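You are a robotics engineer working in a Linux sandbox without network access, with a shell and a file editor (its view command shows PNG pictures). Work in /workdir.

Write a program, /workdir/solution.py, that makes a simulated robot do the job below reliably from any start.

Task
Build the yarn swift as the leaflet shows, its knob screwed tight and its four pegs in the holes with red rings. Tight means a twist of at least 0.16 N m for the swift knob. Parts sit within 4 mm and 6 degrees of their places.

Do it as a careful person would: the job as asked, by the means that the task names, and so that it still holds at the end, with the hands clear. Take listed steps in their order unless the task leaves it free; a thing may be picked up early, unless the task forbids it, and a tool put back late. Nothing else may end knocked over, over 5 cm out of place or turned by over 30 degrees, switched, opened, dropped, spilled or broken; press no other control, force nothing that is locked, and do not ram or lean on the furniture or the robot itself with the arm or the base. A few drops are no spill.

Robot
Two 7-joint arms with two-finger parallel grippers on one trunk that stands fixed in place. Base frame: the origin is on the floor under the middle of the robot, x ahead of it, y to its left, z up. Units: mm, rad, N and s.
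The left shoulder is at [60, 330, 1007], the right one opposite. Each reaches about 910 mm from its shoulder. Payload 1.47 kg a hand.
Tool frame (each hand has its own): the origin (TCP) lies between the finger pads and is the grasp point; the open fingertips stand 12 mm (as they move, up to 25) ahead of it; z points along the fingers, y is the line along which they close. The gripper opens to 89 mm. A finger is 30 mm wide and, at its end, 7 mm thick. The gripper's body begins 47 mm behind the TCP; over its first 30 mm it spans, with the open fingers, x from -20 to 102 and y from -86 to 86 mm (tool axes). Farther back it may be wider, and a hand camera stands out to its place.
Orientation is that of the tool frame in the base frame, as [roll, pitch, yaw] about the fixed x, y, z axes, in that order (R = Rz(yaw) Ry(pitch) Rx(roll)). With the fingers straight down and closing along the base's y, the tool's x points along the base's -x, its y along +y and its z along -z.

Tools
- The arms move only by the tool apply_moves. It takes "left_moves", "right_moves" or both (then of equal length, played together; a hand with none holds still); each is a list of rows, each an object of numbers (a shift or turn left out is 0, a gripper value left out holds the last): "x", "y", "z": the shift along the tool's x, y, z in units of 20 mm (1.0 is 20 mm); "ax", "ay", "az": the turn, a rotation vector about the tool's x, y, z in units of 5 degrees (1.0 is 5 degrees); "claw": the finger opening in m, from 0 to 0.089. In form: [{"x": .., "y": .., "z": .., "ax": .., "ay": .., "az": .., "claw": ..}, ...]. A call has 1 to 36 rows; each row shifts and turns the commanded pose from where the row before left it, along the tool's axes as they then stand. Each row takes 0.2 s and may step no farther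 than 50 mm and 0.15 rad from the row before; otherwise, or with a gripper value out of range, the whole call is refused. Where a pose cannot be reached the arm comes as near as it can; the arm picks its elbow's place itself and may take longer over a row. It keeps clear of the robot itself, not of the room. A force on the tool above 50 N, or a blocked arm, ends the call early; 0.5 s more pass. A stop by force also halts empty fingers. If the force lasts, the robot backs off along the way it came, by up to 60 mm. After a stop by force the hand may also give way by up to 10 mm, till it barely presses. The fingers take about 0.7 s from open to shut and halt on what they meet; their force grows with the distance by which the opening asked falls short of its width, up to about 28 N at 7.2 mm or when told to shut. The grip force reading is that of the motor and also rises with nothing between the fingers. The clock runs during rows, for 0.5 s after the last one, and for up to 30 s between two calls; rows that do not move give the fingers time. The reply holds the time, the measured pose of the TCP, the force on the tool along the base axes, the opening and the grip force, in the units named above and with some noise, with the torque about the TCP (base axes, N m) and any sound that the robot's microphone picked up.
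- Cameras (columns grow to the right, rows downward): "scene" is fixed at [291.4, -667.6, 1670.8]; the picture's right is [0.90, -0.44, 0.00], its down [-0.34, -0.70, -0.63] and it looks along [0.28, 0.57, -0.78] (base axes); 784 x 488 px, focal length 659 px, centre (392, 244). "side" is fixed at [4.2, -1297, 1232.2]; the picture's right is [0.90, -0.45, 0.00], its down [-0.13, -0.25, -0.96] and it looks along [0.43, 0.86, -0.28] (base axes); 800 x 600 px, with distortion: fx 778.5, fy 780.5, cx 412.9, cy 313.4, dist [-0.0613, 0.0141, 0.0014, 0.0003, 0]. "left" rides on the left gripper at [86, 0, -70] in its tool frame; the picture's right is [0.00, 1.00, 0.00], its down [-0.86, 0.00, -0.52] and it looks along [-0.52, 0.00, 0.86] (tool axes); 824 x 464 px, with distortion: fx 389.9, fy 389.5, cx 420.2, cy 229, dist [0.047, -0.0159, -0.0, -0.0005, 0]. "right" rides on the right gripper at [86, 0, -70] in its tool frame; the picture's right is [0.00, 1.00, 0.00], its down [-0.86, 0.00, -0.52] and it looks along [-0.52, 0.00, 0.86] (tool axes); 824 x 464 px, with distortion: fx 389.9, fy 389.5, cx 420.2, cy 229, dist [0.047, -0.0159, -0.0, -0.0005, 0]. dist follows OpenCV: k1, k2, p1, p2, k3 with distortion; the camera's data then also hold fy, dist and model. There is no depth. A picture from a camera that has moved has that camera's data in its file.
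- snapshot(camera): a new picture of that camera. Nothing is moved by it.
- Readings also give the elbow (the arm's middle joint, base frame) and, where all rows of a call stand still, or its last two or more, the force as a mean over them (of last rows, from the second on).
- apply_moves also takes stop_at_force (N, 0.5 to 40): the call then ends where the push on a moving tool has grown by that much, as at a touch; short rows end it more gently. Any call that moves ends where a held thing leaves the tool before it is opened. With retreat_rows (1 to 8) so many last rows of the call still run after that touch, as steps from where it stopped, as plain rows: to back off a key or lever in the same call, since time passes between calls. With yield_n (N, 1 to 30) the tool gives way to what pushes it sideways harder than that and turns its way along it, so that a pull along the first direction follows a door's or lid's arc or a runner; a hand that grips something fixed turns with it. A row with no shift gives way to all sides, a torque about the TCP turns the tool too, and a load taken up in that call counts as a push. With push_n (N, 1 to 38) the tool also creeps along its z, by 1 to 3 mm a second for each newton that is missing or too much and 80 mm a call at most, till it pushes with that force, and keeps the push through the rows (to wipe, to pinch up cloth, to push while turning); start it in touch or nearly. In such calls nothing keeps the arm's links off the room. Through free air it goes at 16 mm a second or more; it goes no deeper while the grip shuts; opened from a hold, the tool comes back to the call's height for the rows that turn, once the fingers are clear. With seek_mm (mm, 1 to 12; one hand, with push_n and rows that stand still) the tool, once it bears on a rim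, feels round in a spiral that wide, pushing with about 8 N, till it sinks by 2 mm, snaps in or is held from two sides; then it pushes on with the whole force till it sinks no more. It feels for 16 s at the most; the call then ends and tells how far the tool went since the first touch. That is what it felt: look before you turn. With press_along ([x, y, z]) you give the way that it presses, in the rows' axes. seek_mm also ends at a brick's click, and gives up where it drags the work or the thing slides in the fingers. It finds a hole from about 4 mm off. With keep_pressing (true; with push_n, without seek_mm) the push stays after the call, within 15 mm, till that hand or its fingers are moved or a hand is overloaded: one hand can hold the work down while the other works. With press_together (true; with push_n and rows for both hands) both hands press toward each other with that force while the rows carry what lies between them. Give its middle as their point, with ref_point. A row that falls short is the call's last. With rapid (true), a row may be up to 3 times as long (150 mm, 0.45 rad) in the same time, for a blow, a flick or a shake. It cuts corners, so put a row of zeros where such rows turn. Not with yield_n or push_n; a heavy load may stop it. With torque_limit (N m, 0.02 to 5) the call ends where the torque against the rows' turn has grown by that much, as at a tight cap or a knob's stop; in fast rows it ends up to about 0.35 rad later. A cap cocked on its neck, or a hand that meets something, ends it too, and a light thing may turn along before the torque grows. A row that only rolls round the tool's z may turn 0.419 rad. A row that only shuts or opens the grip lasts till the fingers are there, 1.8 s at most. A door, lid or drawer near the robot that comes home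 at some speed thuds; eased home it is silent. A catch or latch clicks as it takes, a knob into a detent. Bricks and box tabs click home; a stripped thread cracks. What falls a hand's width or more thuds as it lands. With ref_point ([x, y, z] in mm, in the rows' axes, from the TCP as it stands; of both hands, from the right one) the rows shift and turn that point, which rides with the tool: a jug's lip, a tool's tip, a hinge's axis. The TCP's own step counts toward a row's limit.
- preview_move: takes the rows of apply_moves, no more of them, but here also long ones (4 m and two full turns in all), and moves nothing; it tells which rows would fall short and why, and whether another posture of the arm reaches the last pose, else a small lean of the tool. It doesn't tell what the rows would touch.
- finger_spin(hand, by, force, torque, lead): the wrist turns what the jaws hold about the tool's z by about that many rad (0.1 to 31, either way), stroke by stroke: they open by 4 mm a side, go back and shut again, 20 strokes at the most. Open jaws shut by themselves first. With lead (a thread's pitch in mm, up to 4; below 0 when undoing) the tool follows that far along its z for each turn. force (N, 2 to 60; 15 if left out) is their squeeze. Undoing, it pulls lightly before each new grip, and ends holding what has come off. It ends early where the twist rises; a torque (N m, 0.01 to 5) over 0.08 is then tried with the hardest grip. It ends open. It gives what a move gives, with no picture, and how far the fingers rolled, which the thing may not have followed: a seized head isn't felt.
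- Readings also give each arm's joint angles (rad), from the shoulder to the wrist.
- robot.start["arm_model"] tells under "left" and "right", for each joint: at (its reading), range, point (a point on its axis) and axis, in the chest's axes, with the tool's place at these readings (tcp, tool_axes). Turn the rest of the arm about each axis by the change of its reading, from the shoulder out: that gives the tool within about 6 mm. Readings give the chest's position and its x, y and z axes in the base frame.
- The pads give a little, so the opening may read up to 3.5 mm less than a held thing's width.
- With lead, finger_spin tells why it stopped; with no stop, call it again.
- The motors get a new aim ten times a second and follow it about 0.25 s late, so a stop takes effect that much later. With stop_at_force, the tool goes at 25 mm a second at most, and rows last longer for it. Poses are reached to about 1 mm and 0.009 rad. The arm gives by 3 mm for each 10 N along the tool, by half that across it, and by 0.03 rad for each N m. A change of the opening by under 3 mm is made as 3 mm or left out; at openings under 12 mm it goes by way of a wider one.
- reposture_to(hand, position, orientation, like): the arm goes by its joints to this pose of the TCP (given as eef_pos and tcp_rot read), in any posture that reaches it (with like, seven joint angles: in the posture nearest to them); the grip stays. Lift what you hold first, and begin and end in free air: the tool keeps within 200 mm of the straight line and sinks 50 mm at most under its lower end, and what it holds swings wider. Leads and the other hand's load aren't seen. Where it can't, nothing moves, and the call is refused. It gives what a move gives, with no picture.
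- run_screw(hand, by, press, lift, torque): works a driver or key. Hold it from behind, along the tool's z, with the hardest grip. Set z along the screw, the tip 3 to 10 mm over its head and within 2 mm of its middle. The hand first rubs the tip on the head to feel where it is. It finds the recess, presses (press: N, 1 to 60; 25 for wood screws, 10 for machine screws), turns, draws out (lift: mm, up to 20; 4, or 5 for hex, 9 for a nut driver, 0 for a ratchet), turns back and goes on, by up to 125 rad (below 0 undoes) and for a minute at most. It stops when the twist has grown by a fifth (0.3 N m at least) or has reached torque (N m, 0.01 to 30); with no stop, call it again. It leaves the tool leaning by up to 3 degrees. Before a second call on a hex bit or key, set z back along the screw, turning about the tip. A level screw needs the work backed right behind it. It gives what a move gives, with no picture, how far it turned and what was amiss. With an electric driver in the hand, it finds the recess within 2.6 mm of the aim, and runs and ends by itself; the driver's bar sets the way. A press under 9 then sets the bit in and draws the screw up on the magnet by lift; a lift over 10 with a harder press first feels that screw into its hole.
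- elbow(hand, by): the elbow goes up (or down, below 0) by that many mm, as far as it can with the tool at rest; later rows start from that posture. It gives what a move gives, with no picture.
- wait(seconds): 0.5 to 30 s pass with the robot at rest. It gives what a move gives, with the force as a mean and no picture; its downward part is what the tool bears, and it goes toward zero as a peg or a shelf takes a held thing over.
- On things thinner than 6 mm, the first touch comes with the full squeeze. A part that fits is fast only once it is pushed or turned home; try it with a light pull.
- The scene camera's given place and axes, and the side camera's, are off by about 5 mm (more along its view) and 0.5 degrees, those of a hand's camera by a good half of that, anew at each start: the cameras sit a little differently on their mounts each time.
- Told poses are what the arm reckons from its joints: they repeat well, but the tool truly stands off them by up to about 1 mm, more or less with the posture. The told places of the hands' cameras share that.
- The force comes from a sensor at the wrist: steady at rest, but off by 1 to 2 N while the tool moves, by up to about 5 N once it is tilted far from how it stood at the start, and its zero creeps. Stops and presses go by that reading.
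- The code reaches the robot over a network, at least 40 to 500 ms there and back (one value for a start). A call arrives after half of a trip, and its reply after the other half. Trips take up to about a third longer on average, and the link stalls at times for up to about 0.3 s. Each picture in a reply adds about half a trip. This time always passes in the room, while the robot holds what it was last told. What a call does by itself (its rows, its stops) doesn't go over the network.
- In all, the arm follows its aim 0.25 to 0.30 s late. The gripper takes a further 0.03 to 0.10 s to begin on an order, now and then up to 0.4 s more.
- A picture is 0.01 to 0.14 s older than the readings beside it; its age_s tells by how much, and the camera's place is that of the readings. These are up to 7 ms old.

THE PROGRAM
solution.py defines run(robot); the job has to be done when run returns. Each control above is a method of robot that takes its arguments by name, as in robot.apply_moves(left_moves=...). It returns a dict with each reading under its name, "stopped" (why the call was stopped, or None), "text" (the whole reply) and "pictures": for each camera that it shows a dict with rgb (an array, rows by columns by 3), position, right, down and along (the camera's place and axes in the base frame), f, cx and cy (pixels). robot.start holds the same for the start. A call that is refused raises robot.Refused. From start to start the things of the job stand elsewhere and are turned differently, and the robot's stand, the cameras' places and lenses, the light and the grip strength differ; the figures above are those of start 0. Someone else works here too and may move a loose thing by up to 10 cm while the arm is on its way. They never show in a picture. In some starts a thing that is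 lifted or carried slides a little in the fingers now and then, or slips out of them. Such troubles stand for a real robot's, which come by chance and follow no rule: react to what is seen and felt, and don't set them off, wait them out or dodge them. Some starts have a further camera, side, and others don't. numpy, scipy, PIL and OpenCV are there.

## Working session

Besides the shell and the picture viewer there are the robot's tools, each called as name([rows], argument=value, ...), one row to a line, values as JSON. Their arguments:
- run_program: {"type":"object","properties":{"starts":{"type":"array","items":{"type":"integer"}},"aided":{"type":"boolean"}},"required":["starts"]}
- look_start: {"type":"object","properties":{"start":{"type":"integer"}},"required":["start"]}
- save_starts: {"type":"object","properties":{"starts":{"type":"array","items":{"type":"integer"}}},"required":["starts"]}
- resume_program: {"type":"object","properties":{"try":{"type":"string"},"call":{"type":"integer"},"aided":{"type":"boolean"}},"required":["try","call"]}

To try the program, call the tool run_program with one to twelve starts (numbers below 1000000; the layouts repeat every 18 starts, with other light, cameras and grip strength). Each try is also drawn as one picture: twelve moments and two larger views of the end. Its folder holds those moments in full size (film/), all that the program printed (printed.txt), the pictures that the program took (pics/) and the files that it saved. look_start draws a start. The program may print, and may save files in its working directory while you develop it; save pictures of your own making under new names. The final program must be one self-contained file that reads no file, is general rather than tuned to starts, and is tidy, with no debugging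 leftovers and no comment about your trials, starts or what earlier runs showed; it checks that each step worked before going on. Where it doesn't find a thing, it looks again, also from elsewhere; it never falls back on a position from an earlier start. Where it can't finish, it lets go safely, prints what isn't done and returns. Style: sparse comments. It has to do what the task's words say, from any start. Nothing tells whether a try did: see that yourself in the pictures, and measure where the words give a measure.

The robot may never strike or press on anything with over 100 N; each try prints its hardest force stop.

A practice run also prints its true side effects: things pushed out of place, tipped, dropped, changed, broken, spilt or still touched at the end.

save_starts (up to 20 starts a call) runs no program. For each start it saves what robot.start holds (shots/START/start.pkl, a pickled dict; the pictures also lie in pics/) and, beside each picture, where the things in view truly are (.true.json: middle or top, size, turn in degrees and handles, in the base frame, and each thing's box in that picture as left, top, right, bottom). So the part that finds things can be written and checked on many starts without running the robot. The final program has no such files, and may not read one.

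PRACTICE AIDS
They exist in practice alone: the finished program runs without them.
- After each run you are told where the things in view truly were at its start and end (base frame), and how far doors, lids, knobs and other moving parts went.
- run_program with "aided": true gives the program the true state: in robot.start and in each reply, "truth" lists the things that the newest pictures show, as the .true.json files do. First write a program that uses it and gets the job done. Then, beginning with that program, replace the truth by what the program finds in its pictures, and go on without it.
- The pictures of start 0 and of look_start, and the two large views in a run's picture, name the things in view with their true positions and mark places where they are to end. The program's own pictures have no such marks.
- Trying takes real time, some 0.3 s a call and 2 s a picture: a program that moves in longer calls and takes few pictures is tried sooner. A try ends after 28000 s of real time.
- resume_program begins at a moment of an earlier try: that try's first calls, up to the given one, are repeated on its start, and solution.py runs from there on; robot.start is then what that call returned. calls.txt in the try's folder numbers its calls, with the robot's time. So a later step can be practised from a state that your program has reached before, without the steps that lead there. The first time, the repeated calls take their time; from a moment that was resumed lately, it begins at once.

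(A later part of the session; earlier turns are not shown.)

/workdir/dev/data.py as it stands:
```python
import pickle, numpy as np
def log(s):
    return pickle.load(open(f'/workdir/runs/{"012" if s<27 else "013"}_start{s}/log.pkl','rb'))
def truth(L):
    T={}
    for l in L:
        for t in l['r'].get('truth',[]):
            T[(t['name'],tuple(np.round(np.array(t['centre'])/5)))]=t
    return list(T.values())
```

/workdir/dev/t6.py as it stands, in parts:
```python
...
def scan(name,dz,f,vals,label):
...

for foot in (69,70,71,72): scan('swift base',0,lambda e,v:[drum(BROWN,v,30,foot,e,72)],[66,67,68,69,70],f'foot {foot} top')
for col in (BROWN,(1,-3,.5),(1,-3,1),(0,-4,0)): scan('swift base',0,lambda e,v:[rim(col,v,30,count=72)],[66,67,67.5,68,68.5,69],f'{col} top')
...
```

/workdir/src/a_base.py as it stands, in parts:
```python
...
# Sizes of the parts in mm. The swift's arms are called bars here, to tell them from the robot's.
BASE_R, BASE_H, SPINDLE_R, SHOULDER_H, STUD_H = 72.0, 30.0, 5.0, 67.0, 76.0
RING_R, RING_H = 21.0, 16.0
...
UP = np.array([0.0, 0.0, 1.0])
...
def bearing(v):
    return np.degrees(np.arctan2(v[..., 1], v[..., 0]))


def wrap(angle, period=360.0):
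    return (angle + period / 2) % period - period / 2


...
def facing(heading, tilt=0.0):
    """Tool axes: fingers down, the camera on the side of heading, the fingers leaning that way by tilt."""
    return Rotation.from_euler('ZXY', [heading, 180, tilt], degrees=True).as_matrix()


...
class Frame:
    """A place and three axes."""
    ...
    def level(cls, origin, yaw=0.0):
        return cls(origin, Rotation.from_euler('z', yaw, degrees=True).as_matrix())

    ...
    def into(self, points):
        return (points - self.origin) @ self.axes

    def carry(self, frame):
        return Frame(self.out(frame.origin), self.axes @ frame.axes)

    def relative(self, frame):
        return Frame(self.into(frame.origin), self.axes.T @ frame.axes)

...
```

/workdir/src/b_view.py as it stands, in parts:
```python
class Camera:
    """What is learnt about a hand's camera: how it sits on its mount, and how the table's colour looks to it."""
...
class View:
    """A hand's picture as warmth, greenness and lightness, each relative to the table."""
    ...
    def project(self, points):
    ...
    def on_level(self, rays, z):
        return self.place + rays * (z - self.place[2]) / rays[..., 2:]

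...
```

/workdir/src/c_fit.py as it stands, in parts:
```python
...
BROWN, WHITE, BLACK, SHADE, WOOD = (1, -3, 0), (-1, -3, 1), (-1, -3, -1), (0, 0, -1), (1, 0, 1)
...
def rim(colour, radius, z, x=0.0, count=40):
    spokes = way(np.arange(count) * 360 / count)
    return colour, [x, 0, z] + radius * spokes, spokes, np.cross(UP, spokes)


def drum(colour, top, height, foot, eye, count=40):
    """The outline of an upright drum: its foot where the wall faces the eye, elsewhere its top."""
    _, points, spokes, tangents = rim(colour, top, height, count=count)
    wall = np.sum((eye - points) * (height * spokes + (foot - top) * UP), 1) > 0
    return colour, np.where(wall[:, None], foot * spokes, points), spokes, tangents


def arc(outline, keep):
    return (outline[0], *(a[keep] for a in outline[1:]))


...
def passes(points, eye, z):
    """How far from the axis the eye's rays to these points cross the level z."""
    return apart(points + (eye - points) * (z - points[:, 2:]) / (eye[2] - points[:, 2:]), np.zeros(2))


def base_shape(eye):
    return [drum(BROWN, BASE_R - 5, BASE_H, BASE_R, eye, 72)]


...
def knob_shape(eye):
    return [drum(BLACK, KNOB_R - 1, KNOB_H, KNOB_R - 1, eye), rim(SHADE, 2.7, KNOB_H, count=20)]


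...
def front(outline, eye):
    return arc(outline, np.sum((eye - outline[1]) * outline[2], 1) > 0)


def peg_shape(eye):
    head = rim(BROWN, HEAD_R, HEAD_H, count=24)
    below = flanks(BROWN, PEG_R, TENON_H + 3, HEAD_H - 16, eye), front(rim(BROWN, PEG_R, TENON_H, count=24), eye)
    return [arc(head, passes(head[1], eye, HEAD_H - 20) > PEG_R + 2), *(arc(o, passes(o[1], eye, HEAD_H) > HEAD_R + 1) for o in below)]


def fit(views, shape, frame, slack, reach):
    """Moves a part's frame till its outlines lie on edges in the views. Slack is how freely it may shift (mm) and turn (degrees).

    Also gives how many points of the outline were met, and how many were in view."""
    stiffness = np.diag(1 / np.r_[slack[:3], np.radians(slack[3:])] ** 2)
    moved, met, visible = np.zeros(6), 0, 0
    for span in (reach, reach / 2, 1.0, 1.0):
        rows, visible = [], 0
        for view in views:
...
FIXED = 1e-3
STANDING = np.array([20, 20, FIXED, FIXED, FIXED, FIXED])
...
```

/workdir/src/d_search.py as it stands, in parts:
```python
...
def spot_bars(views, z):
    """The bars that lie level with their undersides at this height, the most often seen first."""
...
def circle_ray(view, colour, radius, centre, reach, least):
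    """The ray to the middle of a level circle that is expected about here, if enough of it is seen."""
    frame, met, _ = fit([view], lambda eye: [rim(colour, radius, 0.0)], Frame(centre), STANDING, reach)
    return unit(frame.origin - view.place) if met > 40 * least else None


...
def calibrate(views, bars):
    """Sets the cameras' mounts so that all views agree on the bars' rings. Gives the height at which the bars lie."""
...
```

View /workdir/v/a.png

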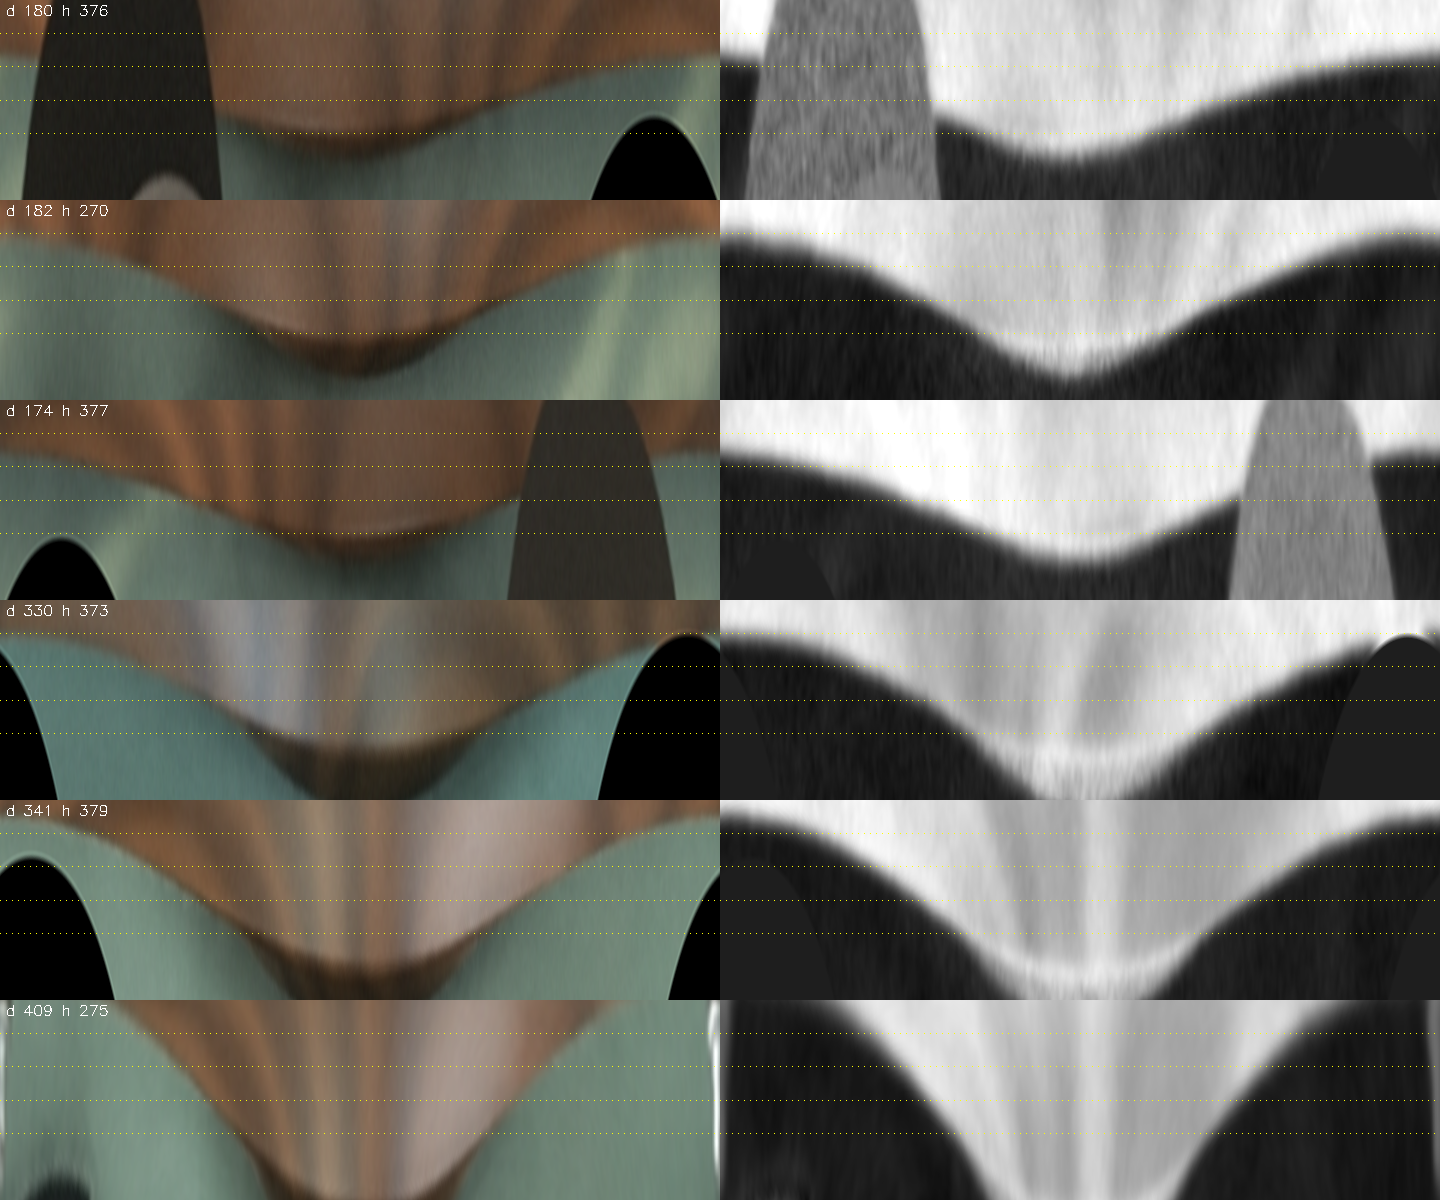

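```bash
cd /workdir && python3 - <<'EOF'
s=open('/workdir/dev/t6.py').read()
s=s[:s.index("for foot in (69")]+'''
for r in (71.5,72): scan('swift base',0,lambda e,v:[drum(BROWN,r,v,r,e,72)],[16,18,19,20,21,22],f'r {r} h')
for f in (69,70,71,72): scan('swift base',0,lambda e,v:[drum(BROWN,v,20,f,e,72)],[71,71.5,72,72.5],f'foot {f} top')
'''
open('/workdir/dev/t6.py','w').write(s)
EOF
python3 dev/t6.py; grep -h "bearing ring" runs/00[3-9]_start0/printed.txt | sort | uniq -c | sort -rn | head -4 | cut -c1-200
```

```text
r 71.5 h {16: 0.66, 18: 0.71, 19: 0.65, 20: 0.51, 21: 0.44, 22: 0.39}
r 72 h {16: 0.65, 18: 0.59, 19: 0.47, 20: 0.42, 21: 0.36, 22: 0.32}
foot 69 top {71: 0.7, 71.5: 0.62, 72: 0.55, 72.5: 0.49}
foot 70 top {71: 0.75, 71.5: 0.66, 72: 0.57, 72.5: 0.5}
foot 71 top {71: 0.67, 71.5: 0.58, 72: 0.48, 72.5: 0.41}
foot 72 top {71: 0.54, 71.5: 0.45, 72: 0.42, 72.5: 0.39}
      6     T bearing ring [671.0, -42.0, 758.0] 162.0 0 [750.0, 766.0] {}
      2     T bearing ring [671.0, -43.0, 758.0] 162.0 0 [750.0, 766.0] {}
      2     T bearing ring [671.0, -42.0, 758.0] 163.0 0 [750.0, 766.0] {}
      2     T bearing ring [670.0, -47.0, 758.0] 163.0 0 [750.0, 766.0] {}
```

```bash
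cd /workdir && sed -i 's/drum(BROWN, BASE_R - 5, BASE_H, BASE_R, eye, 72)/drum(BROWN, BASE_R, 19.5, BASE_R - 1, eye, 72)/; s/drum(BLACK, KNOB_R - 1, KNOB_H, KNOB_R - 1, eye)/drum(BLACK, KNOB_R - 0.3, KNOB_H, KNOB_R - 2, eye)/' src/c_fit.py && sed -i 's/= 72.0, 30.0, 5.0, 67.0/= 71.0, 30.0, 5.0, 67.0/' src/a_base.py && cat > src/e_hand.py <<'EOF'
class Hand:
    """One arm. A pose is x, y, z of the TCP, then heading and tilt in degrees."""

    def __init__(self, robot, side):
        self.robot, self.side, self.sign = robot, side, 1 if side == 'left' else -1
        self.reply, self.camera = robot.start, Camera()
        self.shoulder = robot.start['chest position'] + np.array([60, 330 * self.sign, 0]) @ np.array(robot.start['chest axes'])
        self.aim = self.tool
        self.heading = bearing(self.aim.origin - self.shoulder) + self.sign * np.degrees(self.read('joint angles')[6])

    def read(self, name):
        return np.array(self.reply[f'{self.side}_{name}'], float)

    @property
    def tool(self):
        return Frame(self.read('eef_pos'), Rotation.from_euler('xyz', self.read('tcp_rot')).as_matrix())

    @property
    def opening(self):
        return float(self.read('opening'))

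    @property
    def pose(self):
        heading = self.heading + wrap(bearing(self.aim.axes[:, 1]) + 90 - self.heading)
        return np.r_[self.aim.origin, heading, np.degrees(np.arcsin(self.aim.axes[2, 0]))]

    def send(self, frames, claw=None, **options):
        """Moves through the frames, one row each. Tells whether the move was cut short."""
        for first in range(0, len(frames), 36):
            course = [self.aim, *frames[first:first + 36]]
            rows = []
            for a, b in zip(course, course[1:]):
                step = a.relative(b)
                turn = Rotation.from_matrix(step.axes).as_rotvec(degrees=True)
                rows.append(dict(zip(('x', 'y', 'z', 'ax', 'ay', 'az'), np.r_[step.origin / 20, turn / 5].tolist())))
            if claw is not None:
                rows[0]['claw'] = claw / 1000
            self.reply = self.robot.apply_moves(**{self.side + '_moves': rows}, **options)
            self.aim = course[-1]
            if self.reply['stopped'] or 'push_n' in options or 'out of reach' in self.reply['text']:
                self.aim = self.tool
                if 'on the row' in self.reply['text']:
                    self.aim = nearest_on(course, self.aim.origin)
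            self.heading = bearing(self.aim.origin - self.shoulder) + self.sign * np.degrees(self.read('joint angles')[6])
            if self.aim is not course[-1]:
                return True
        return False

    def move(self, *poses, step=45.0, **options):
        frames, last = [], self.pose
        for pose in poses:
            change = np.asarray(pose, float) - last
            count = int(max(1, np.ceil(np.linalg.norm(change[:3]) / step), np.ceil(np.hypot(*change[3:]) / 8)))
            frames += [Frame(p[:3], facing(*p[3:])) for p in np.linspace(last, last + change, count + 1)[1:]]
            last = last + change
        return self.send(frames, **options)

    def shift(self, by, step=45.0, **options):
        count = int(max(1, np.ceil(np.linalg.norm(by) / step)))
        return self.send([Frame(p, self.aim.axes) for p in np.linspace(self.aim.origin, self.aim.origin + by, count + 1)[1:]], **options)

    def grip(self, width):
        self.send([self.aim], claw=width)

    def look(self):
        self.reply = self.robot.wait(seconds=0.5)
        return View(self.robot.snapshot(camera=self.side)['pictures'][self.side], self.camera, self.opening)


def nearest_on(course, point):
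    """The frame on this course that lies nearest to the point."""
    options = []
    for a, b in zip(course, course[1:]):
        line = b.origin - a.origin
        share = np.clip((point - a.origin) @ line / max(line @ line, 1e-9), 0, 1)
        turn = Rotation.from_matrix(a.axes.T @ b.axes).as_rotvec()
        options.append(Frame(a.origin + share * line, a.axes @ Rotation.from_rotvec(share * turn).as_matrix()))
    return min(options, key=lambda frame: np.linalg.norm(frame.origin - point))


EOF
cat > dev/build.sh <<'EOF'
#!/bin/bash
# build.sh tail.py : library + experiment tail -> solution.py
cd /workdir; cat src/[a-e]_*.py dev/xlib.py "$1" > solution.py
EOF
chmod +x dev/build.sh
cat > dev/xlib.py <<'EOF'

import pickle
np.set_printoptions(suppress=True, precision=2, linewidth=200)
def show(h, tag):
    t = h.tool
    print(tag, 'tcp', t.origin, 'd', t.origin - h.aim.origin, 'rot', Rotation.from_matrix(t.axes @ h.aim.axes.T).as_rotvec(degrees=True), 'F', h.read('contact_force'), 'op', h.opening, (h.reply['stopped'] or '')[:150])
def truth(h, *names):
    for t in h.robot.snapshot(camera='scene').get('truth', []):
        if any(n in t['name'] for n in names): print('   T', t['name'], t['centre'], t['yaw'], t['tilt'])
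EOF
cat > dev/x1.py <<'EOF'
def run(robot):
    R = Hand(robot, 'right')
    print(R.pose, R.opening)
    B = np.array([670, -43, 0.])
    R.shift(UP * 90); R.grip(89)
    V = []
    for pose in ([600, -43, 980, 20, 25], [640, -80, 930, 110, 0], [620, -43, 930, 20, 0], [640, -30, 930, -70, 0], [600, -100, 900, 60, 15]):
        R.move(pose); V.append(R.look())
    bars = spot_bars(V, 766); print([(b.origin, b.yaw) for b in bars])
    z = calibrate(V, bars[:2]); r, q = DEBUG[-1]; print(z, r[6:].std(), q.tolist())
    R.move([600, -100, 900, 20, 0])
    for ax in range(3):
        o = []
        for k in range(12):
            R.shift(np.eye(3)[ax] * 0.25); R.reply = robot.wait(seconds=0.5); o.append(R.tool.origin)
        o = np.array(o); print('axis', ax); print((o - [600, -100, 900]).T)
    o = []
    for k in range(12):
        R.move(R.pose + [0, 0, 0, 0, 0.12]); R.reply = robot.wait(seconds=0.5)
        o.append(np.r_[R.tool.origin - R.aim.origin, Rotation.from_matrix(R.tool.axes @ facing(20).T).as_rotvec(degrees=True)])
    print(np.array(o).T)
EOF
dev/build.sh dev/x1.py
```

```text
(no output)
```

resume_program(try="009_start0", call=66, aided=true)

```text
start 0: the program ran to its end; ended at 434 s after 114 calls; force stops 0; side effects: none; picture: runs/014_start0/film.png
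truly, at the start (base frame, mm): swift base middle [671.0, -42.0, 758.0], turned -115.0 degrees; bearing ring middle [459.0, -164.0, 728.0], turned 111.0 degrees; lower swift arm middle [602.0, 215.0, 730.0], turned -2.0 degrees; upper swift arm middle [631.0, -356.0, 730.0], turned -7.0 degrees; swift peg middle [649.0, 114.0, 783.0], turned -73.0 degrees; swift peg middle [711.0, 133.0, 783.0], turned -73.0 degrees; swift peg middle [642.0, -233.0, 783.0], turned -72.0 degrees; swift peg middle [703.0, -213.0, 783.0], turned -72.0 degrees; swift knob middle [539.0, -22.0, 729.0], turned 76.0 degrees; large counterweight middle [465.0, -680.0, 726.0], turned -90.0 degrees; braiding stand top middle [530.0, -505.0, 743.0], turned -90.0 degrees; peg block middle [680.0, 123.0, 732.0], turned -73.0 degrees; rest block middle [530.0, -505.0, 727.0], turned -90.0 degrees; braiding stand leg middle [680.0, -539.0, 821.0], turned -90.0 degrees; braiding stand leg middle [680.0, -471.0, 821.0], turned -90.0 degrees; braiding stand base middle [630.0, -725.0, 747.0], turned -90.0 degrees
truly, at the end (base frame, mm): swift base middle [670.0, -43.0, 758.0], turned -115.0 degrees; bearing ring middle [670.0, -42.0, 758.0], turned 162.0 degrees; lower swift arm middle [670.0, -43.0, 776.0], turned -41.0 degrees; upper swift arm middle [670.0, -43.0, 776.0], turned 49.0 degrees; swift peg middle [649.0, 114.0, 783.0], turned -73.0 degrees; swift peg middle [711.0, 133.0, 783.0], turned -73.0 degrees; swift peg middle [642.0, -233.0, 783.0], turned -72.0 degrees; swift peg middle [703.0, -213.0, 783.0], turned -72.0 degrees; swift knob middle [670.0, -43.0, 796.0], turned 111.0 degrees; peg block middle [672.0, -223.0, 732.0], turned -72.0 degrees; peg block middle [680.0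, 123.0, 732.0], turned -73.0 degrees; leaflet middle [942.0, -115.0, 853.0], turned -97.0 degrees; braiding stand leg middle [680.0, -471.0, 821.0], turned -90.0 degrees; braiding stand leg middle [740.0, -471.0, 821.0], turned -90.0 degrees; braiding stand top middle [530.0, -505.0, 743.0], turned -90.0 degrees; rest block middle [530.0, -505.0, 727.0], turned -90.0 degrees
[670.   -43.3  813.7  -83.01  -2.01] 46.6
[(array([674.34, -42.4 , 766.  ]), np.float64(-133.16645550555376)), (array([673.35, -38.19, 766.  ]), np.float64(138.5448580984455))]
766.670812481939 0.08087380646210059 [1.9727708721876882, 3.8021758679834656, 4.586380889217752, 0.08182664692436953, -0.09060096173023252, 0.21001899733113566, 766.670812481939, 670.1761008181813, -43.097543575048014, -131.18794808205647, 670.244488691174, -42.859089622543245, 138.86018484469756]
axis 0
[[-0.3  0.4  0.5  0.5  1.3  1.4  1.3  1.3  1.3  2.7  2.7  2.7]
 [-0.1  0.5  0.5  0.5 -0.1 -0.2 -0.1 -0.1 -0.1  0.1  0.1  0.1]
 [-0.2 -0.1 -0.1 -0.1  0.2  0.2  0.2  0.2  0.2  0.2  0.2  0.2]]
axis 1
[[ 2.7  2.7  2.7  2.7  3.2  3.2  3.2  3.2  3.2  3.6  3.5  2.8]
 [ 0.1  0.1  0.1  0.1  1.2  1.2  1.2  1.2  1.2  2.1  2.1  2.8]
 [ 0.2  0.2  0.2  0.2  0.2  0.2  0.2  0.2  0.2 -0.1 -0.1  0. ]]
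axis 2
[[2.7 2.7 2.7 2.8 2.8 2.8 2.9 2.9 2.7 2.7 2.8 2.7]
 [2.8 2.8 2.8 2.6 2.6 2.6 2.6 2.6 2.7 2.7 2.7 2.7]
 [0.1 0.1 0.  0.9 1.  1.  1.  1.  2.  2.1 2.1 2.1]]
[[-0.3  -0.3  -0.3  -0.3   0.3   0.3   0.3   0.3   0.3   0.   -0.1  -0.2 ]
 [-0.3  -0.3  -0.3  -0.4  -0.4  -0.4  -0.4  -0.4  -0.4  -0.6  -0.5  -0.5 ]
 [-0.9  -0.9  -0.9  -0.9  -0.9  -0.9  -0.9  -0.9  -0.9  -0.9  -0.9  -0.9 ]
 [-0.15 -0.15 -0.15  0.33  0.08  0.08  0.08  0.08  0.08  0.57  0.32  0.32]
 [-0.18 -0.18 -0.18 -0.31 -0.82 -0.82 -0.82 -0.82 -0.82 -0.95 -1.47 -1.47]
 [-0.   -0.   -0.   -0.   -0.01 -0.01 -0.01 -0.01 -0.01 -0.   -0.01 -0.01]]
```

```bash
cd /workdir && python3 - <<'EOF'
s=open('/workdir/src/c_fit.py').read()
s=s.replace('''def fit(views''','''def loose_peg_shape(eye):
    tenon = front(rim(BROWN, TENON_R, 0.0, count=24), eye)
    return [*peg_shape(eye), arc(tenon, passes(tenon[1], eye, TENON_H) > PEG_R + 0.7)]


def fit(views''')
open('/workdir/src/c_fit.py','w').write(s)
EOF
cat >> dev/xlib.py <<'EOF'
MOUNT0 = np.array([1.9727708721876882, 3.8021758679834656, 4.586380889217752, 0.08182664692436953, -0.09060096173023252, 0.21001899733113566])
def draw(view, shape, frame, name):
    im = np.dstack([np.clip(128 + 90 * view.light + k * 60 * view.warm + g * 90 * view.green, 0, 255) for k, g in ((-1, 0), (0, 1), (1, 0))]).astype(np.uint8)
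    im = cv2.resize(im, None, fx=3, fy=3, interpolation=cv2.INTER_CUBIC)
    for _, p, _, _ in shape(frame.into(view.place)):
        for uv in view.project(frame.out(p)): cv2.circle(im, tuple(np.round((uv * 3 + 1) * 8).astype(int)), 10, (0, 255, 255), -1, cv2.LINE_AA, 3)
    cv2.imwrite(name, im)
def lean(f): return np.degrees(f.axes[:2, 2])
EOF
cat > dev/x2.py <<'EOF'
def run(robot):
    R = Hand(robot, 'right'); R.camera.mount = MOUNT0
    R.shift(UP * 90); R.grip(40)
    P = Frame([642, -233, 730.6]); hd = 60
    R.move([642, -233, 920, hd, 0], [642, -233, 880, hd, 0]); v = R.look()
    for sl in (STANDING, [20, 20, 3, 3, 3, FIXED]):
        f, m, n = fit([v], peg_shape, P, np.array(sl), 6); print('peg', f.origin, lean(f), m, n)
    P = fit([v], peg_shape, P, STANDING, 6)[0]; draw(v, peg_shape, P, 'a.png')
    R.move([*P.origin[:2], 806, hd, 0]); v = R.look()
    f, m, n = fit([v], peg_shape, P, np.array([20, 20, .2, 3, 3, FIXED]), 3); print('peg at grasp', f.origin, lean(f), m, n)
    R.grip(0); v = R.look(); show(R, 'gripped')
    f, m, n = fit([v], peg_shape, P, np.array([20, 20, .2, 3, 3, FIXED]), 3); print('peg gripped', f.origin, lean(f), m, n)
    hold = v.tool.relative(P)
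    R.shift(UP * 40, step=10); v = R.look()
    ray = circle_ray(v, SHADE, HOLE_R, at(P.origin, 744.6), 3, 0.4); print('block hole', None if ray is None else v.on_level(ray, 744.6))
    R.shift(UP * 70); R.move([560, -160, 916, hd, 0]); v = R.look()
    print('expected', v.tool.carry(hold).origin - v.tool.origin)
    for sl in ([5, 5, .1, .1, .1, FIXED], [5, 5, .1, 3, 3, FIXED], [5, 5, 5, 3, 3, FIXED]):
        f, m, n = fit([v], loose_peg_shape, v.tool.carry(hold), np.array(sl), 3); print('held', f.origin - v.tool.origin, lean(f), m, n)
    f = fit([v], loose_peg_shape, v.tool.carry(hold), np.array([5, 5, .1, .3, .3, FIXED]), 3)[0]; draw(v, loose_peg_shape, f, 'b.png')
    hold = v.tool.relative(f); print(hold.origin.tolist(), hold.axes.tolist())
    bar = Frame.level([670.2, -43, 766.6], -131.2)
    R.move([*(bar.out([RED, 0, 0])[:2] - 10 * way(hd)[:2]), 890, hd, 0]); v = R.look()
    bar, m, n = fit([v], bar_shape, bar, np.array([3, 3, 1, 3, 3, 5]), 4); print('bar', bar.origin, bar.yaw, lean(bar), m, n, bar.out([RED, 0, BAR_H]))
    draw(v, bar_shape, bar, 'c.png')
EOF
dev/build.sh dev/x2.py
```

```text
(no output)
```

resume_program(try="009_start0", call=66, aided=true)

```text
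start 0: the program ran to its end; ended at 320 s after 21 calls; force stops 0; side effects: swift peg2 is still touched; picture: runs/015_start0/film.png
truly, at the start (base frame, mm): swift base middle [671.0, -42.0, 758.0], turned -115.0 degrees; bearing ring middle [459.0, -164.0, 728.0], turned 111.0 degrees; lower swift arm middle [602.0, 215.0, 730.0], turned -2.0 degrees; upper swift arm middle [631.0, -356.0, 730.0], turned -7.0 degrees; swift peg middle [649.0, 114.0, 783.0], turned -73.0 degrees; swift peg middle [711.0, 133.0, 783.0], turned -73.0 degrees; swift peg middle [642.0, -233.0, 783.0], turned -72.0 degrees; swift peg middle [703.0, -213.0, 783.0], turned -72.0 degrees; swift knob middle [539.0, -22.0, 729.0], turned 76.0 degrees; large counterweight middle [465.0, -680.0, 726.0], turned -90.0 degrees; braiding stand top middle [530.0, -505.0, 743.0], turned -90.0 degrees; peg block middle [680.0, 123.0, 732.0], turned -73.0 degrees; rest block middle [530.0, -505.0, 727.0], turned -90.0 degrees; braiding stand leg middle [680.0, -539.0, 821.0], turned -90.0 degrees; braiding stand leg middle [680.0, -471.0, 821.0], turned -90.0 degrees; braiding stand base middle [630.0, -725.0, 747.0], turned -90.0 degrees
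truly, at the end (base frame, mm): swift base middle [670.0, -43.0, 758.0], turned -115.0 degrees; bearing ring middle [670.0, -42.0, 758.0], turned 162.0 degrees; lower swift arm middle [670.0, -43.0, 776.0], turned -41.0 degrees; upper swift arm middle [670.0, -43.0, 776.0], turned 49.0 degrees; swift peg middle [649.0, 114.0, 783.0], turned -73.0 degrees; swift peg middle [711.0, 133.0, 783.0], turned -73.0 degrees; swift peg middle [588.0, -141.0, 867.0], turned -72.0 degrees; swift peg middle [702.0, -213.0, 783.0], turned -71.0 degrees; swift knob middle [670.0, -43.0, 796.0], turned 111.0 degrees; peg block middle [672.0, -223.0, 732.0], turned -71.0 degrees; peg block middle [680.0, 123.0, 732.0], turned -73.0 degrees; braiding stand leg middle [680.0, -471.0, 821.0], turned -90.0 degrees; leaflet middle [942.0, -115.0, 853.0], turned -97.0 degrees; braiding stand leg middle [740.0, -471.0, 821.0], turned -90.0 degrees; braiding stand top middle [530.0, -505.0, 743.0], turned -90.0 degrees; rest block middle [530.0, -505.0, 727.0], turned -90.0 degrees
peg [ 642.07 -233.12  730.6 ] [0. 0.] 65 68
peg [ 641.23 -234.44  727.17] [-0.17 -0.28] 66 69
peg at grasp [ 642.25 -233.32  730.2 ] [-0.59 -0.9 ] 40 64
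gripped tcp [ 642.3 -233.2  806.9] d [ 0.23 -0.08  0.9 ] rot [-0.05 -0.08 -0.01] F [0.2 0.9 2.4] op 15.9 
peg gripped [ 641.42 -233.65  730.12] [ 3.64 -2.21] 19 27
block hole [ 641.42 -233.68  744.6 ]
expected [ -0.41  -0.09 -76.54]
held [ -0.38  -1.85 -76.55] [0.05 0.14] 20 28
held [ -0.6   -2.02 -76.59] [1.79 2.72] 22 29
held [ -2.85  -5.77 -84.85] [2.17 3.2 ] 24 34
[-1.589406485667802, 0.3562955322095717, 76.53989894965086] [[0.4998437445483463, 0.866246186290144, 0.0025763934197724193], [0.8661079271719592, -0.49995655179179693, 0.0033860951898896626], [0.004181220449262281, 0.0003949313284331144, -0.999938742214733]]
bar [668.73 -42.08 765.51] -130.99557671446124 [ 3.25 -3.02] 60 71 [ 593.12 -131.44  785.15]
```

```bash
cd /workdir && python3 - <<'EOF'
import cv2,numpy as np
d='runs/015_start0/'
ims=[cv2.imread(d+n+'.png')[300:1392,1000:1520] for n in 'abc']
cv2.imwrite('v/a.png',np.hstack(ims))
EOF
tail -3 runs/015_start0/calls.txt
```

```text
85 318.4 s apply_moves
86 319.6 s wait
87 319.9 s snapshot
```

View /workdir/v/a.png

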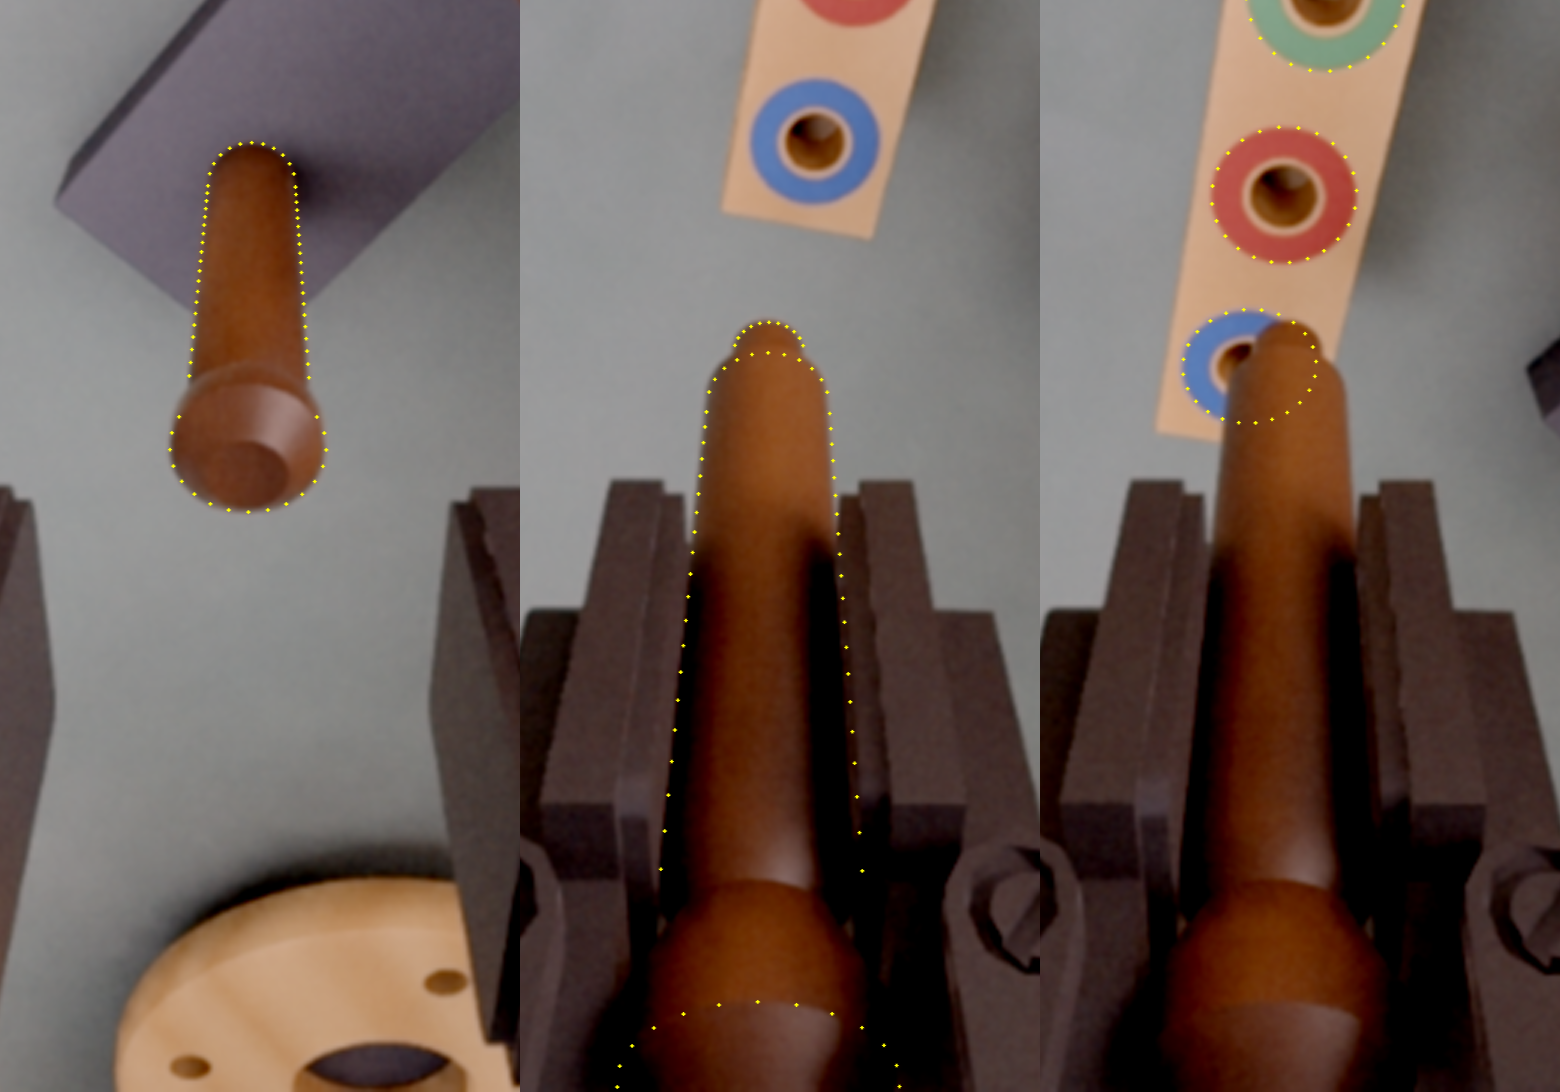

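```bash
cd /workdir && cat > dev/x3.py <<'EOF'
def run(robot):
    R = Hand(robot, 'right'); R.camera.mount = MOUNT0; hd = 60
    tip = np.array([-0.9, 0.5, 76.5])
    bar = Frame.level([670.2, -43, 766.6], -131.1)
    rng = np.random.default_rng(1)
    for k in range(36):
        R.move([*(bar.out([RED, 0, 0])[:2] - 6 * way(hd)[:2]), 888, hd, 0]); v = R.look()
        bar, m, n = fit([v], bar_shape, Frame.level(at(bar.origin, 766.6), bar.yaw), np.array([.3, .3, .05, FIXED, 2, 5]), 4)
        H = bar.out([RED, 0, BAR_H]); off = rng.uniform(-1.4, 1.4, 2)
        goal = H + bar.axes[:, :2] @ off - facing(hd) @ tip
        R.move([*goal[:2], 868, hd, 0])
        e = bar.into(R.tool.out(tip)) - [RED, 0, BAR_H]
        R.shift(-UP * 22, step=2, stop_at_force=3)
        e2 = bar.into(R.tool.out(tip)) - [RED, 0, BAR_H]
        print(k, 'bar', bar.origin[:2], '%.2f' % bar.yaw, 'Hz %.1f' % H[2], m, 'off', e[:2], '->', e2, 'F', R.read('contact_force'), 'IN' if e2[2] < -10 else '')
        R.shift(UP * 26, step=10)
EOF
dev/build.sh dev/x3.py
```

```text
(no output)
```

resume_program(try="015_start0", call=87, aided=true)

```text
start 0: the program ran to its end; ended at 606 s after 216 calls; force stops 0; side effects: swift peg2 is still touched; picture: runs/016_start0/film.png
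truly, at the start (base frame, mm): swift base middle [671.0, -42.0, 758.0], turned -115.0 degrees; bearing ring middle [459.0, -164.0, 728.0], turned 111.0 degrees; lower swift arm middle [602.0, 215.0, 730.0], turned -2.0 degrees; upper swift arm middle [631.0, -356.0, 730.0], turned -7.0 degrees; swift peg middle [649.0, 114.0, 783.0], turned -73.0 degrees; swift peg middle [711.0, 133.0, 783.0], turned -73.0 degrees; swift peg middle [642.0, -233.0, 783.0], turned -72.0 degrees; swift peg middle [703.0, -213.0, 783.0], turned -72.0 degrees; swift knob middle [539.0, -22.0, 729.0], turned 76.0 degrees; large counterweight middle [465.0, -680.0, 726.0], turned -90.0 degrees; braiding stand top middle [530.0, -505.0, 743.0], turned -90.0 degrees; peg block middle [680.0, 123.0, 732.0], turned -73.0 degrees; rest block middle [530.0, -505.0, 727.0], turned -90.0 degrees; braiding stand leg middle [680.0, -539.0, 821.0], turned -90.0 degrees; braiding stand leg middle [680.0, -471.0, 821.0], turned -90.0 degrees; braiding stand base middle [630.0, -725.0, 747.0], turned -90.0 degrees
truly, at the end (base frame, mm): swift base middle [670.0, -43.0, 758.0], turned -115.0 degrees; bearing ring middle [670.0, -43.0, 758.0], turned 161.0 degrees; lower swift arm middle [670.0, -43.0, 776.0], turned -52.0 degrees; upper swift arm middle [670.0, -43.0, 776.0], turned 38.0 degrees; swift peg middle [649.0, 114.0, 783.0], turned -73.0 degrees; swift peg middle [711.0, 133.0, 783.0], turned -73.0 degrees; swift peg middle [578.0, -113.0, 860.0], turned -73.0 degrees; swift peg middle [702.0, -213.0, 783.0], turned -71.0 degrees; swift knob middle [670.0, -43.0, 796.0], turned 111.0 degrees; peg block middle [672.0, -223.0, 732.0], turned -71.0 degrees; peg block middle [680.0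, 123.0, 732.0], turned -73.0 degrees; leaflet middle [942.0, -115.0, 853.0], turned -97.0 degrees; braiding stand leg middle [680.0, -471.0, 821.0], turned -90.0 degrees; braiding stand leg middle [740.0, -471.0, 821.0], turned -90.0 degrees; braiding stand top middle [530.0, -505.0, 743.0], turned -90.0 degrees; rest block middle [530.0, -505.0, 727.0], turned -90.0 degrees
-0.1  1.4] 
12 bar [669.35 -43.13] -136.01 Hz 785.3 56 off [ 0.8  -0.36] -> [  0.35  -0.37 -15.18] F [0.6 0.2 1.3] IN
13 bar [669.51 -42.99] -136.48 Hz 785.7 57 off [ 0.04 -1.96] -> [-0.03 -1.26 -5.92] F [0.7 0.1 0.2] 
14 bar [669.63 -42.83] -137.18 Hz 785.5 57 off [-1.51  0.  ] -> [-1.79  0.45 -3.8 ] F [0.9 0.1 1.8] 
15 bar [669.68 -42.82] -136.87 Hz 785.7 58 off [ 0.3  -1.58] -> [-0.33 -1.6  -4.37] F [0.5 0.2 1.6] 
16 bar [669.7  -42.86] -136.85 Hz 785.4 57 off [ 0.18 -0.54] -> [  0.11   0.15 -16.35] F [ 0.1 -0.3  0.5] IN
17 bar [669.78 -42.76] -136.91 Hz 785.4 57 off [-0.32  0.29] -> [  0.24   0.3  -15.56] F [ 0.2 -0.2  0.3] IN
18 bar [669.62 -42.86] -136.93 Hz 785.6 58 off [-1.89 -0.89] -> [-1.83 -1.11 -3.96] F [0.4 0.4 1.5] 
19 bar [669.77 -42.76] -136.99 Hz 785.3 57 off [-0.64 -2.66] -> [-0.67 -1.83 -3.82] F [ 0.8 -0.1  1.5] 
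20 bar [669.76 -42.72] -137.04 Hz 785.3 56 off [0.05 0.08] -> [  0.42   0.23 -16.43] F [ 0.  -0.2  0.5] IN
21 bar [669.81 -42.64] -137.04 Hz 785.4 57 off [-0.09 -1.5 ] -> [ 0.07 -0.87 -4.79] F [-0.1 -0.2  1.5] 
22 bar [669.66 -42.86] -138.27 Hz 785.7 59 off [ 0.29 -1.07] -> [  0.79  -1.2  -16.04] F [0.9 0.5 0.9] IN
23 bar [669.25 -43.17] -139.07 Hz 785.8 59 off [-0.59  0.03] -> [-0.1  -0.02 -7.01] F [0.4 0.2 0. ] 
24 bar [669.34 -43.04] -139.23 Hz 785.6 59 off [-1.77  0.34] -> [-0.86 -0.09 -4.93] F [ 0.3 -0.2  1.3] 
25 bar [669.47 -42.88] -139.46 Hz 785.7 57 off [-0.25 -0.03] -> [  0.57   0.23 -15.71] F [0.4 0.  0.5] IN
26 bar [669.17 -43.11] -139.57 Hz 786.1 59 off [-1.14 -0.33] -> [-1.24  0.21 -5.07] F [0.  0.4 1.4] 
27 bar [669.5 -42.8] -139.62 Hz 785.8 59 off [-1.23 -2.01] -> [-1.61 -1.81 -4.45] F [1.1 0.  1.5] 
28 bar [669.69 -42.65] -139.57 Hz 785.4 57 off [1.1  0.37] -> [  0.75   0.33 -15.59] F [0.6 0.1 0.5] IN
29 bar [669.23 -42.94] -139.58 Hz 785.7 58 off [-0.22 -1.26] -> [  0.19  -1.03 -16.21] F [0.7 0.2 0.5] IN
30 bar [669.17 -42.99] -140.53 Hz 785.7 59 off [-1.15 -2.28] -> [-1.7  -2.23 -4.44] F [0.8 0.2 1.8] 
31 bar [669.78 -42.49] -140.43 Hz 785.3 58 off [ 0.  -0.3] -> [ 0.57 -0.62 -6.22] F [ 0.4  0.2 -0.1] 
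32 bar [669.52 -42.78] -140.79 Hz 785.7 58 off [ 0.13 -1.02] -> [  0.46  -1.5  -15.42] F [0.6 0.2 0.4] IN
33 bar [669.34 -43.11] -141.65 Hz 785.7 60 off [-1.51 -0.9 ] -> [-1.99 -0.65 -4.51] F [1.  0.2 1.6] 
34 bar [669.74 -42.84] -142.06 Hz 785.3 58 off [0.   0.54] -> [  0.74   0.31 -15.63] F [ 0.5 -0.1 -0.1] IN
35 bar [669.35 -43.09] -141.96 Hz 785.6 58 off [-2.13 -1.22] -> [-1.97 -0.86 -4.22] F [0.8 0.3 1.8]
```

```bash
cd /workdir && head -12 runs/016_start0/printed.txt
```

```text
0 bar [670.06 -43.08] -130.95 Hz 785.2 56 off [-0.36  0.3 ] -> [  0.62   0.69 -16.77] F [-0.3 -0.7  0.9] IN
1 bar [669.88 -42.98] -130.72 Hz 785.0 54 off [-1.74  0.23] -> [-1.01  0.22 -3.66] F [ 0.  -0.3  1.3] 
2 bar [669.82 -42.92] -130.87 Hz 785.1 56 off [-1.1  -1.31] -> [-0.74 -0.91 -3.9 ] F [ 0.  -0.3  1.3] 
3 bar [669.67 -42.94] -131.53 Hz 785.3 57 off [ 0.69 -1.75] -> [  0.4   -1.15 -16.08] F [0.3 0.  0.2] IN
4 bar [669.57 -43.06] -132.31 Hz 785.3 57 off [ 0.34 -3.04] -> [ 0.17 -1.82 -5.5 ] F [-0.1 -0.1  0.2] 
5 bar [669.36 -43.14] -133.30 Hz 785.7 58 off [ 0.98 -0.66] -> [  0.24  -0.8  -15.92] F [ 0.7 -0.3  0.9] IN
6 bar [669.5  -43.02] -134.14 Hz 785.3 57 off [-1.    0.03] -> [-0.38  0.1  -5.24] F [-0.2  0.1  1.4] 
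7 bar [669.59 -42.86] -134.31 Hz 785.3 57 off [-0.2 -1.2] -> [-0.14 -0.71 -5.24] F [-0.2 -0.7  1.9] 
8 bar [669.64 -42.85] -134.94 Hz 785.7 58 off [-1.05 -1.51] -> [-1.13 -1.08 -4.33] F [ 0.3 -0.4  2.1] 
9 bar [669.77 -42.77] -134.95 Hz 785.3 56 off [-0.94 -1.73] -> [-1.25 -1.16 -3.78] F [0.1 0.3 1.2] 
10 bar [669.86 -42.71] -135.13 Hz 785.6 57 off [-0.02 -0.75] -> [  0.5   -1.61 -16.77] F [ 0.4 -0.2  0.7] IN
11 bar [669.69 -42.94] -136.15 Hz 785.5 57 off [-0.47  0.73] -> [-0.24  0.51 -5.38] F [ 0.  -0.1  1.4] 
```

```bash
cd /workdir && cat > dev/x4.py <<'EOF'
def run(robot):
    R = Hand(robot, 'right'); R.camera.mount = MOUNT0; hd = 60
    tip = np.array([-0.9, 0.5, 76.5])
    bar = Frame.level([670.2, -43, 766.6], -131.1)
    rng = np.random.default_rng(2)
    for k in range(32):
        R.move([*(bar.out([RED, 0, 0])[:2] - 6 * way(hd)[:2]), 888, hd, 0]); v = R.look()
        bar, m, n = fit([v], bar_shape, Frame.level(at(bar.origin, 766.6), bar.yaw), np.array([1, 1, .05, FIXED, 2, 5]), 5)
        bar, m, n = fit([v], bar_shape, Frame.level(at(bar.origin, 766.6), bar.yaw), np.array([1, 1, .05, FIXED, 2, 5]), 4)
        H = bar.out([RED, 0, BAR_H]); off = rng.uniform(-1.8, 1.8, 2); out = bar.axes[:, 0] * [1, 1, 0]
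        slide = k % 2
        goal = H + bar.axes[:, :2] @ (off + [0.4 + 2.0 * slide, 0]) - facing(hd) @ tip
        R.move([*goal[:2], 868, hd, 0]); t0 = R.reply['t']
        R.shift(-UP * 22, step=2, stop_at_force=4)
        e = bar.into(R.tool.out(tip)) - [RED, 0, BAR_H]
        if e[2] > -10:
            if slide: R.shift(-out * 4.0, step=0.25, push_n=4)
            else: R.send([R.aim] * 3, push_n=4, seek_mm=3)
        e2 = bar.into(R.tool.out(tip)) - [RED, 0, BAR_H]
        print(k, 'slide' if slide else 'seek ', bar.origin[:2], '%.1f' % bar.yaw, m, 'off', off, e, '->', e2, 'F', R.read('contact_force'), 'IN' if e2[2] < -10 else '', '%.0fs' % (R.reply['t'] - t0), (R.reply['stopped'] or '')[:70])
        R.shift(UP * 30, step=6)
EOF
dev/build.sh dev/x4.py
```

```text
(no output)
```

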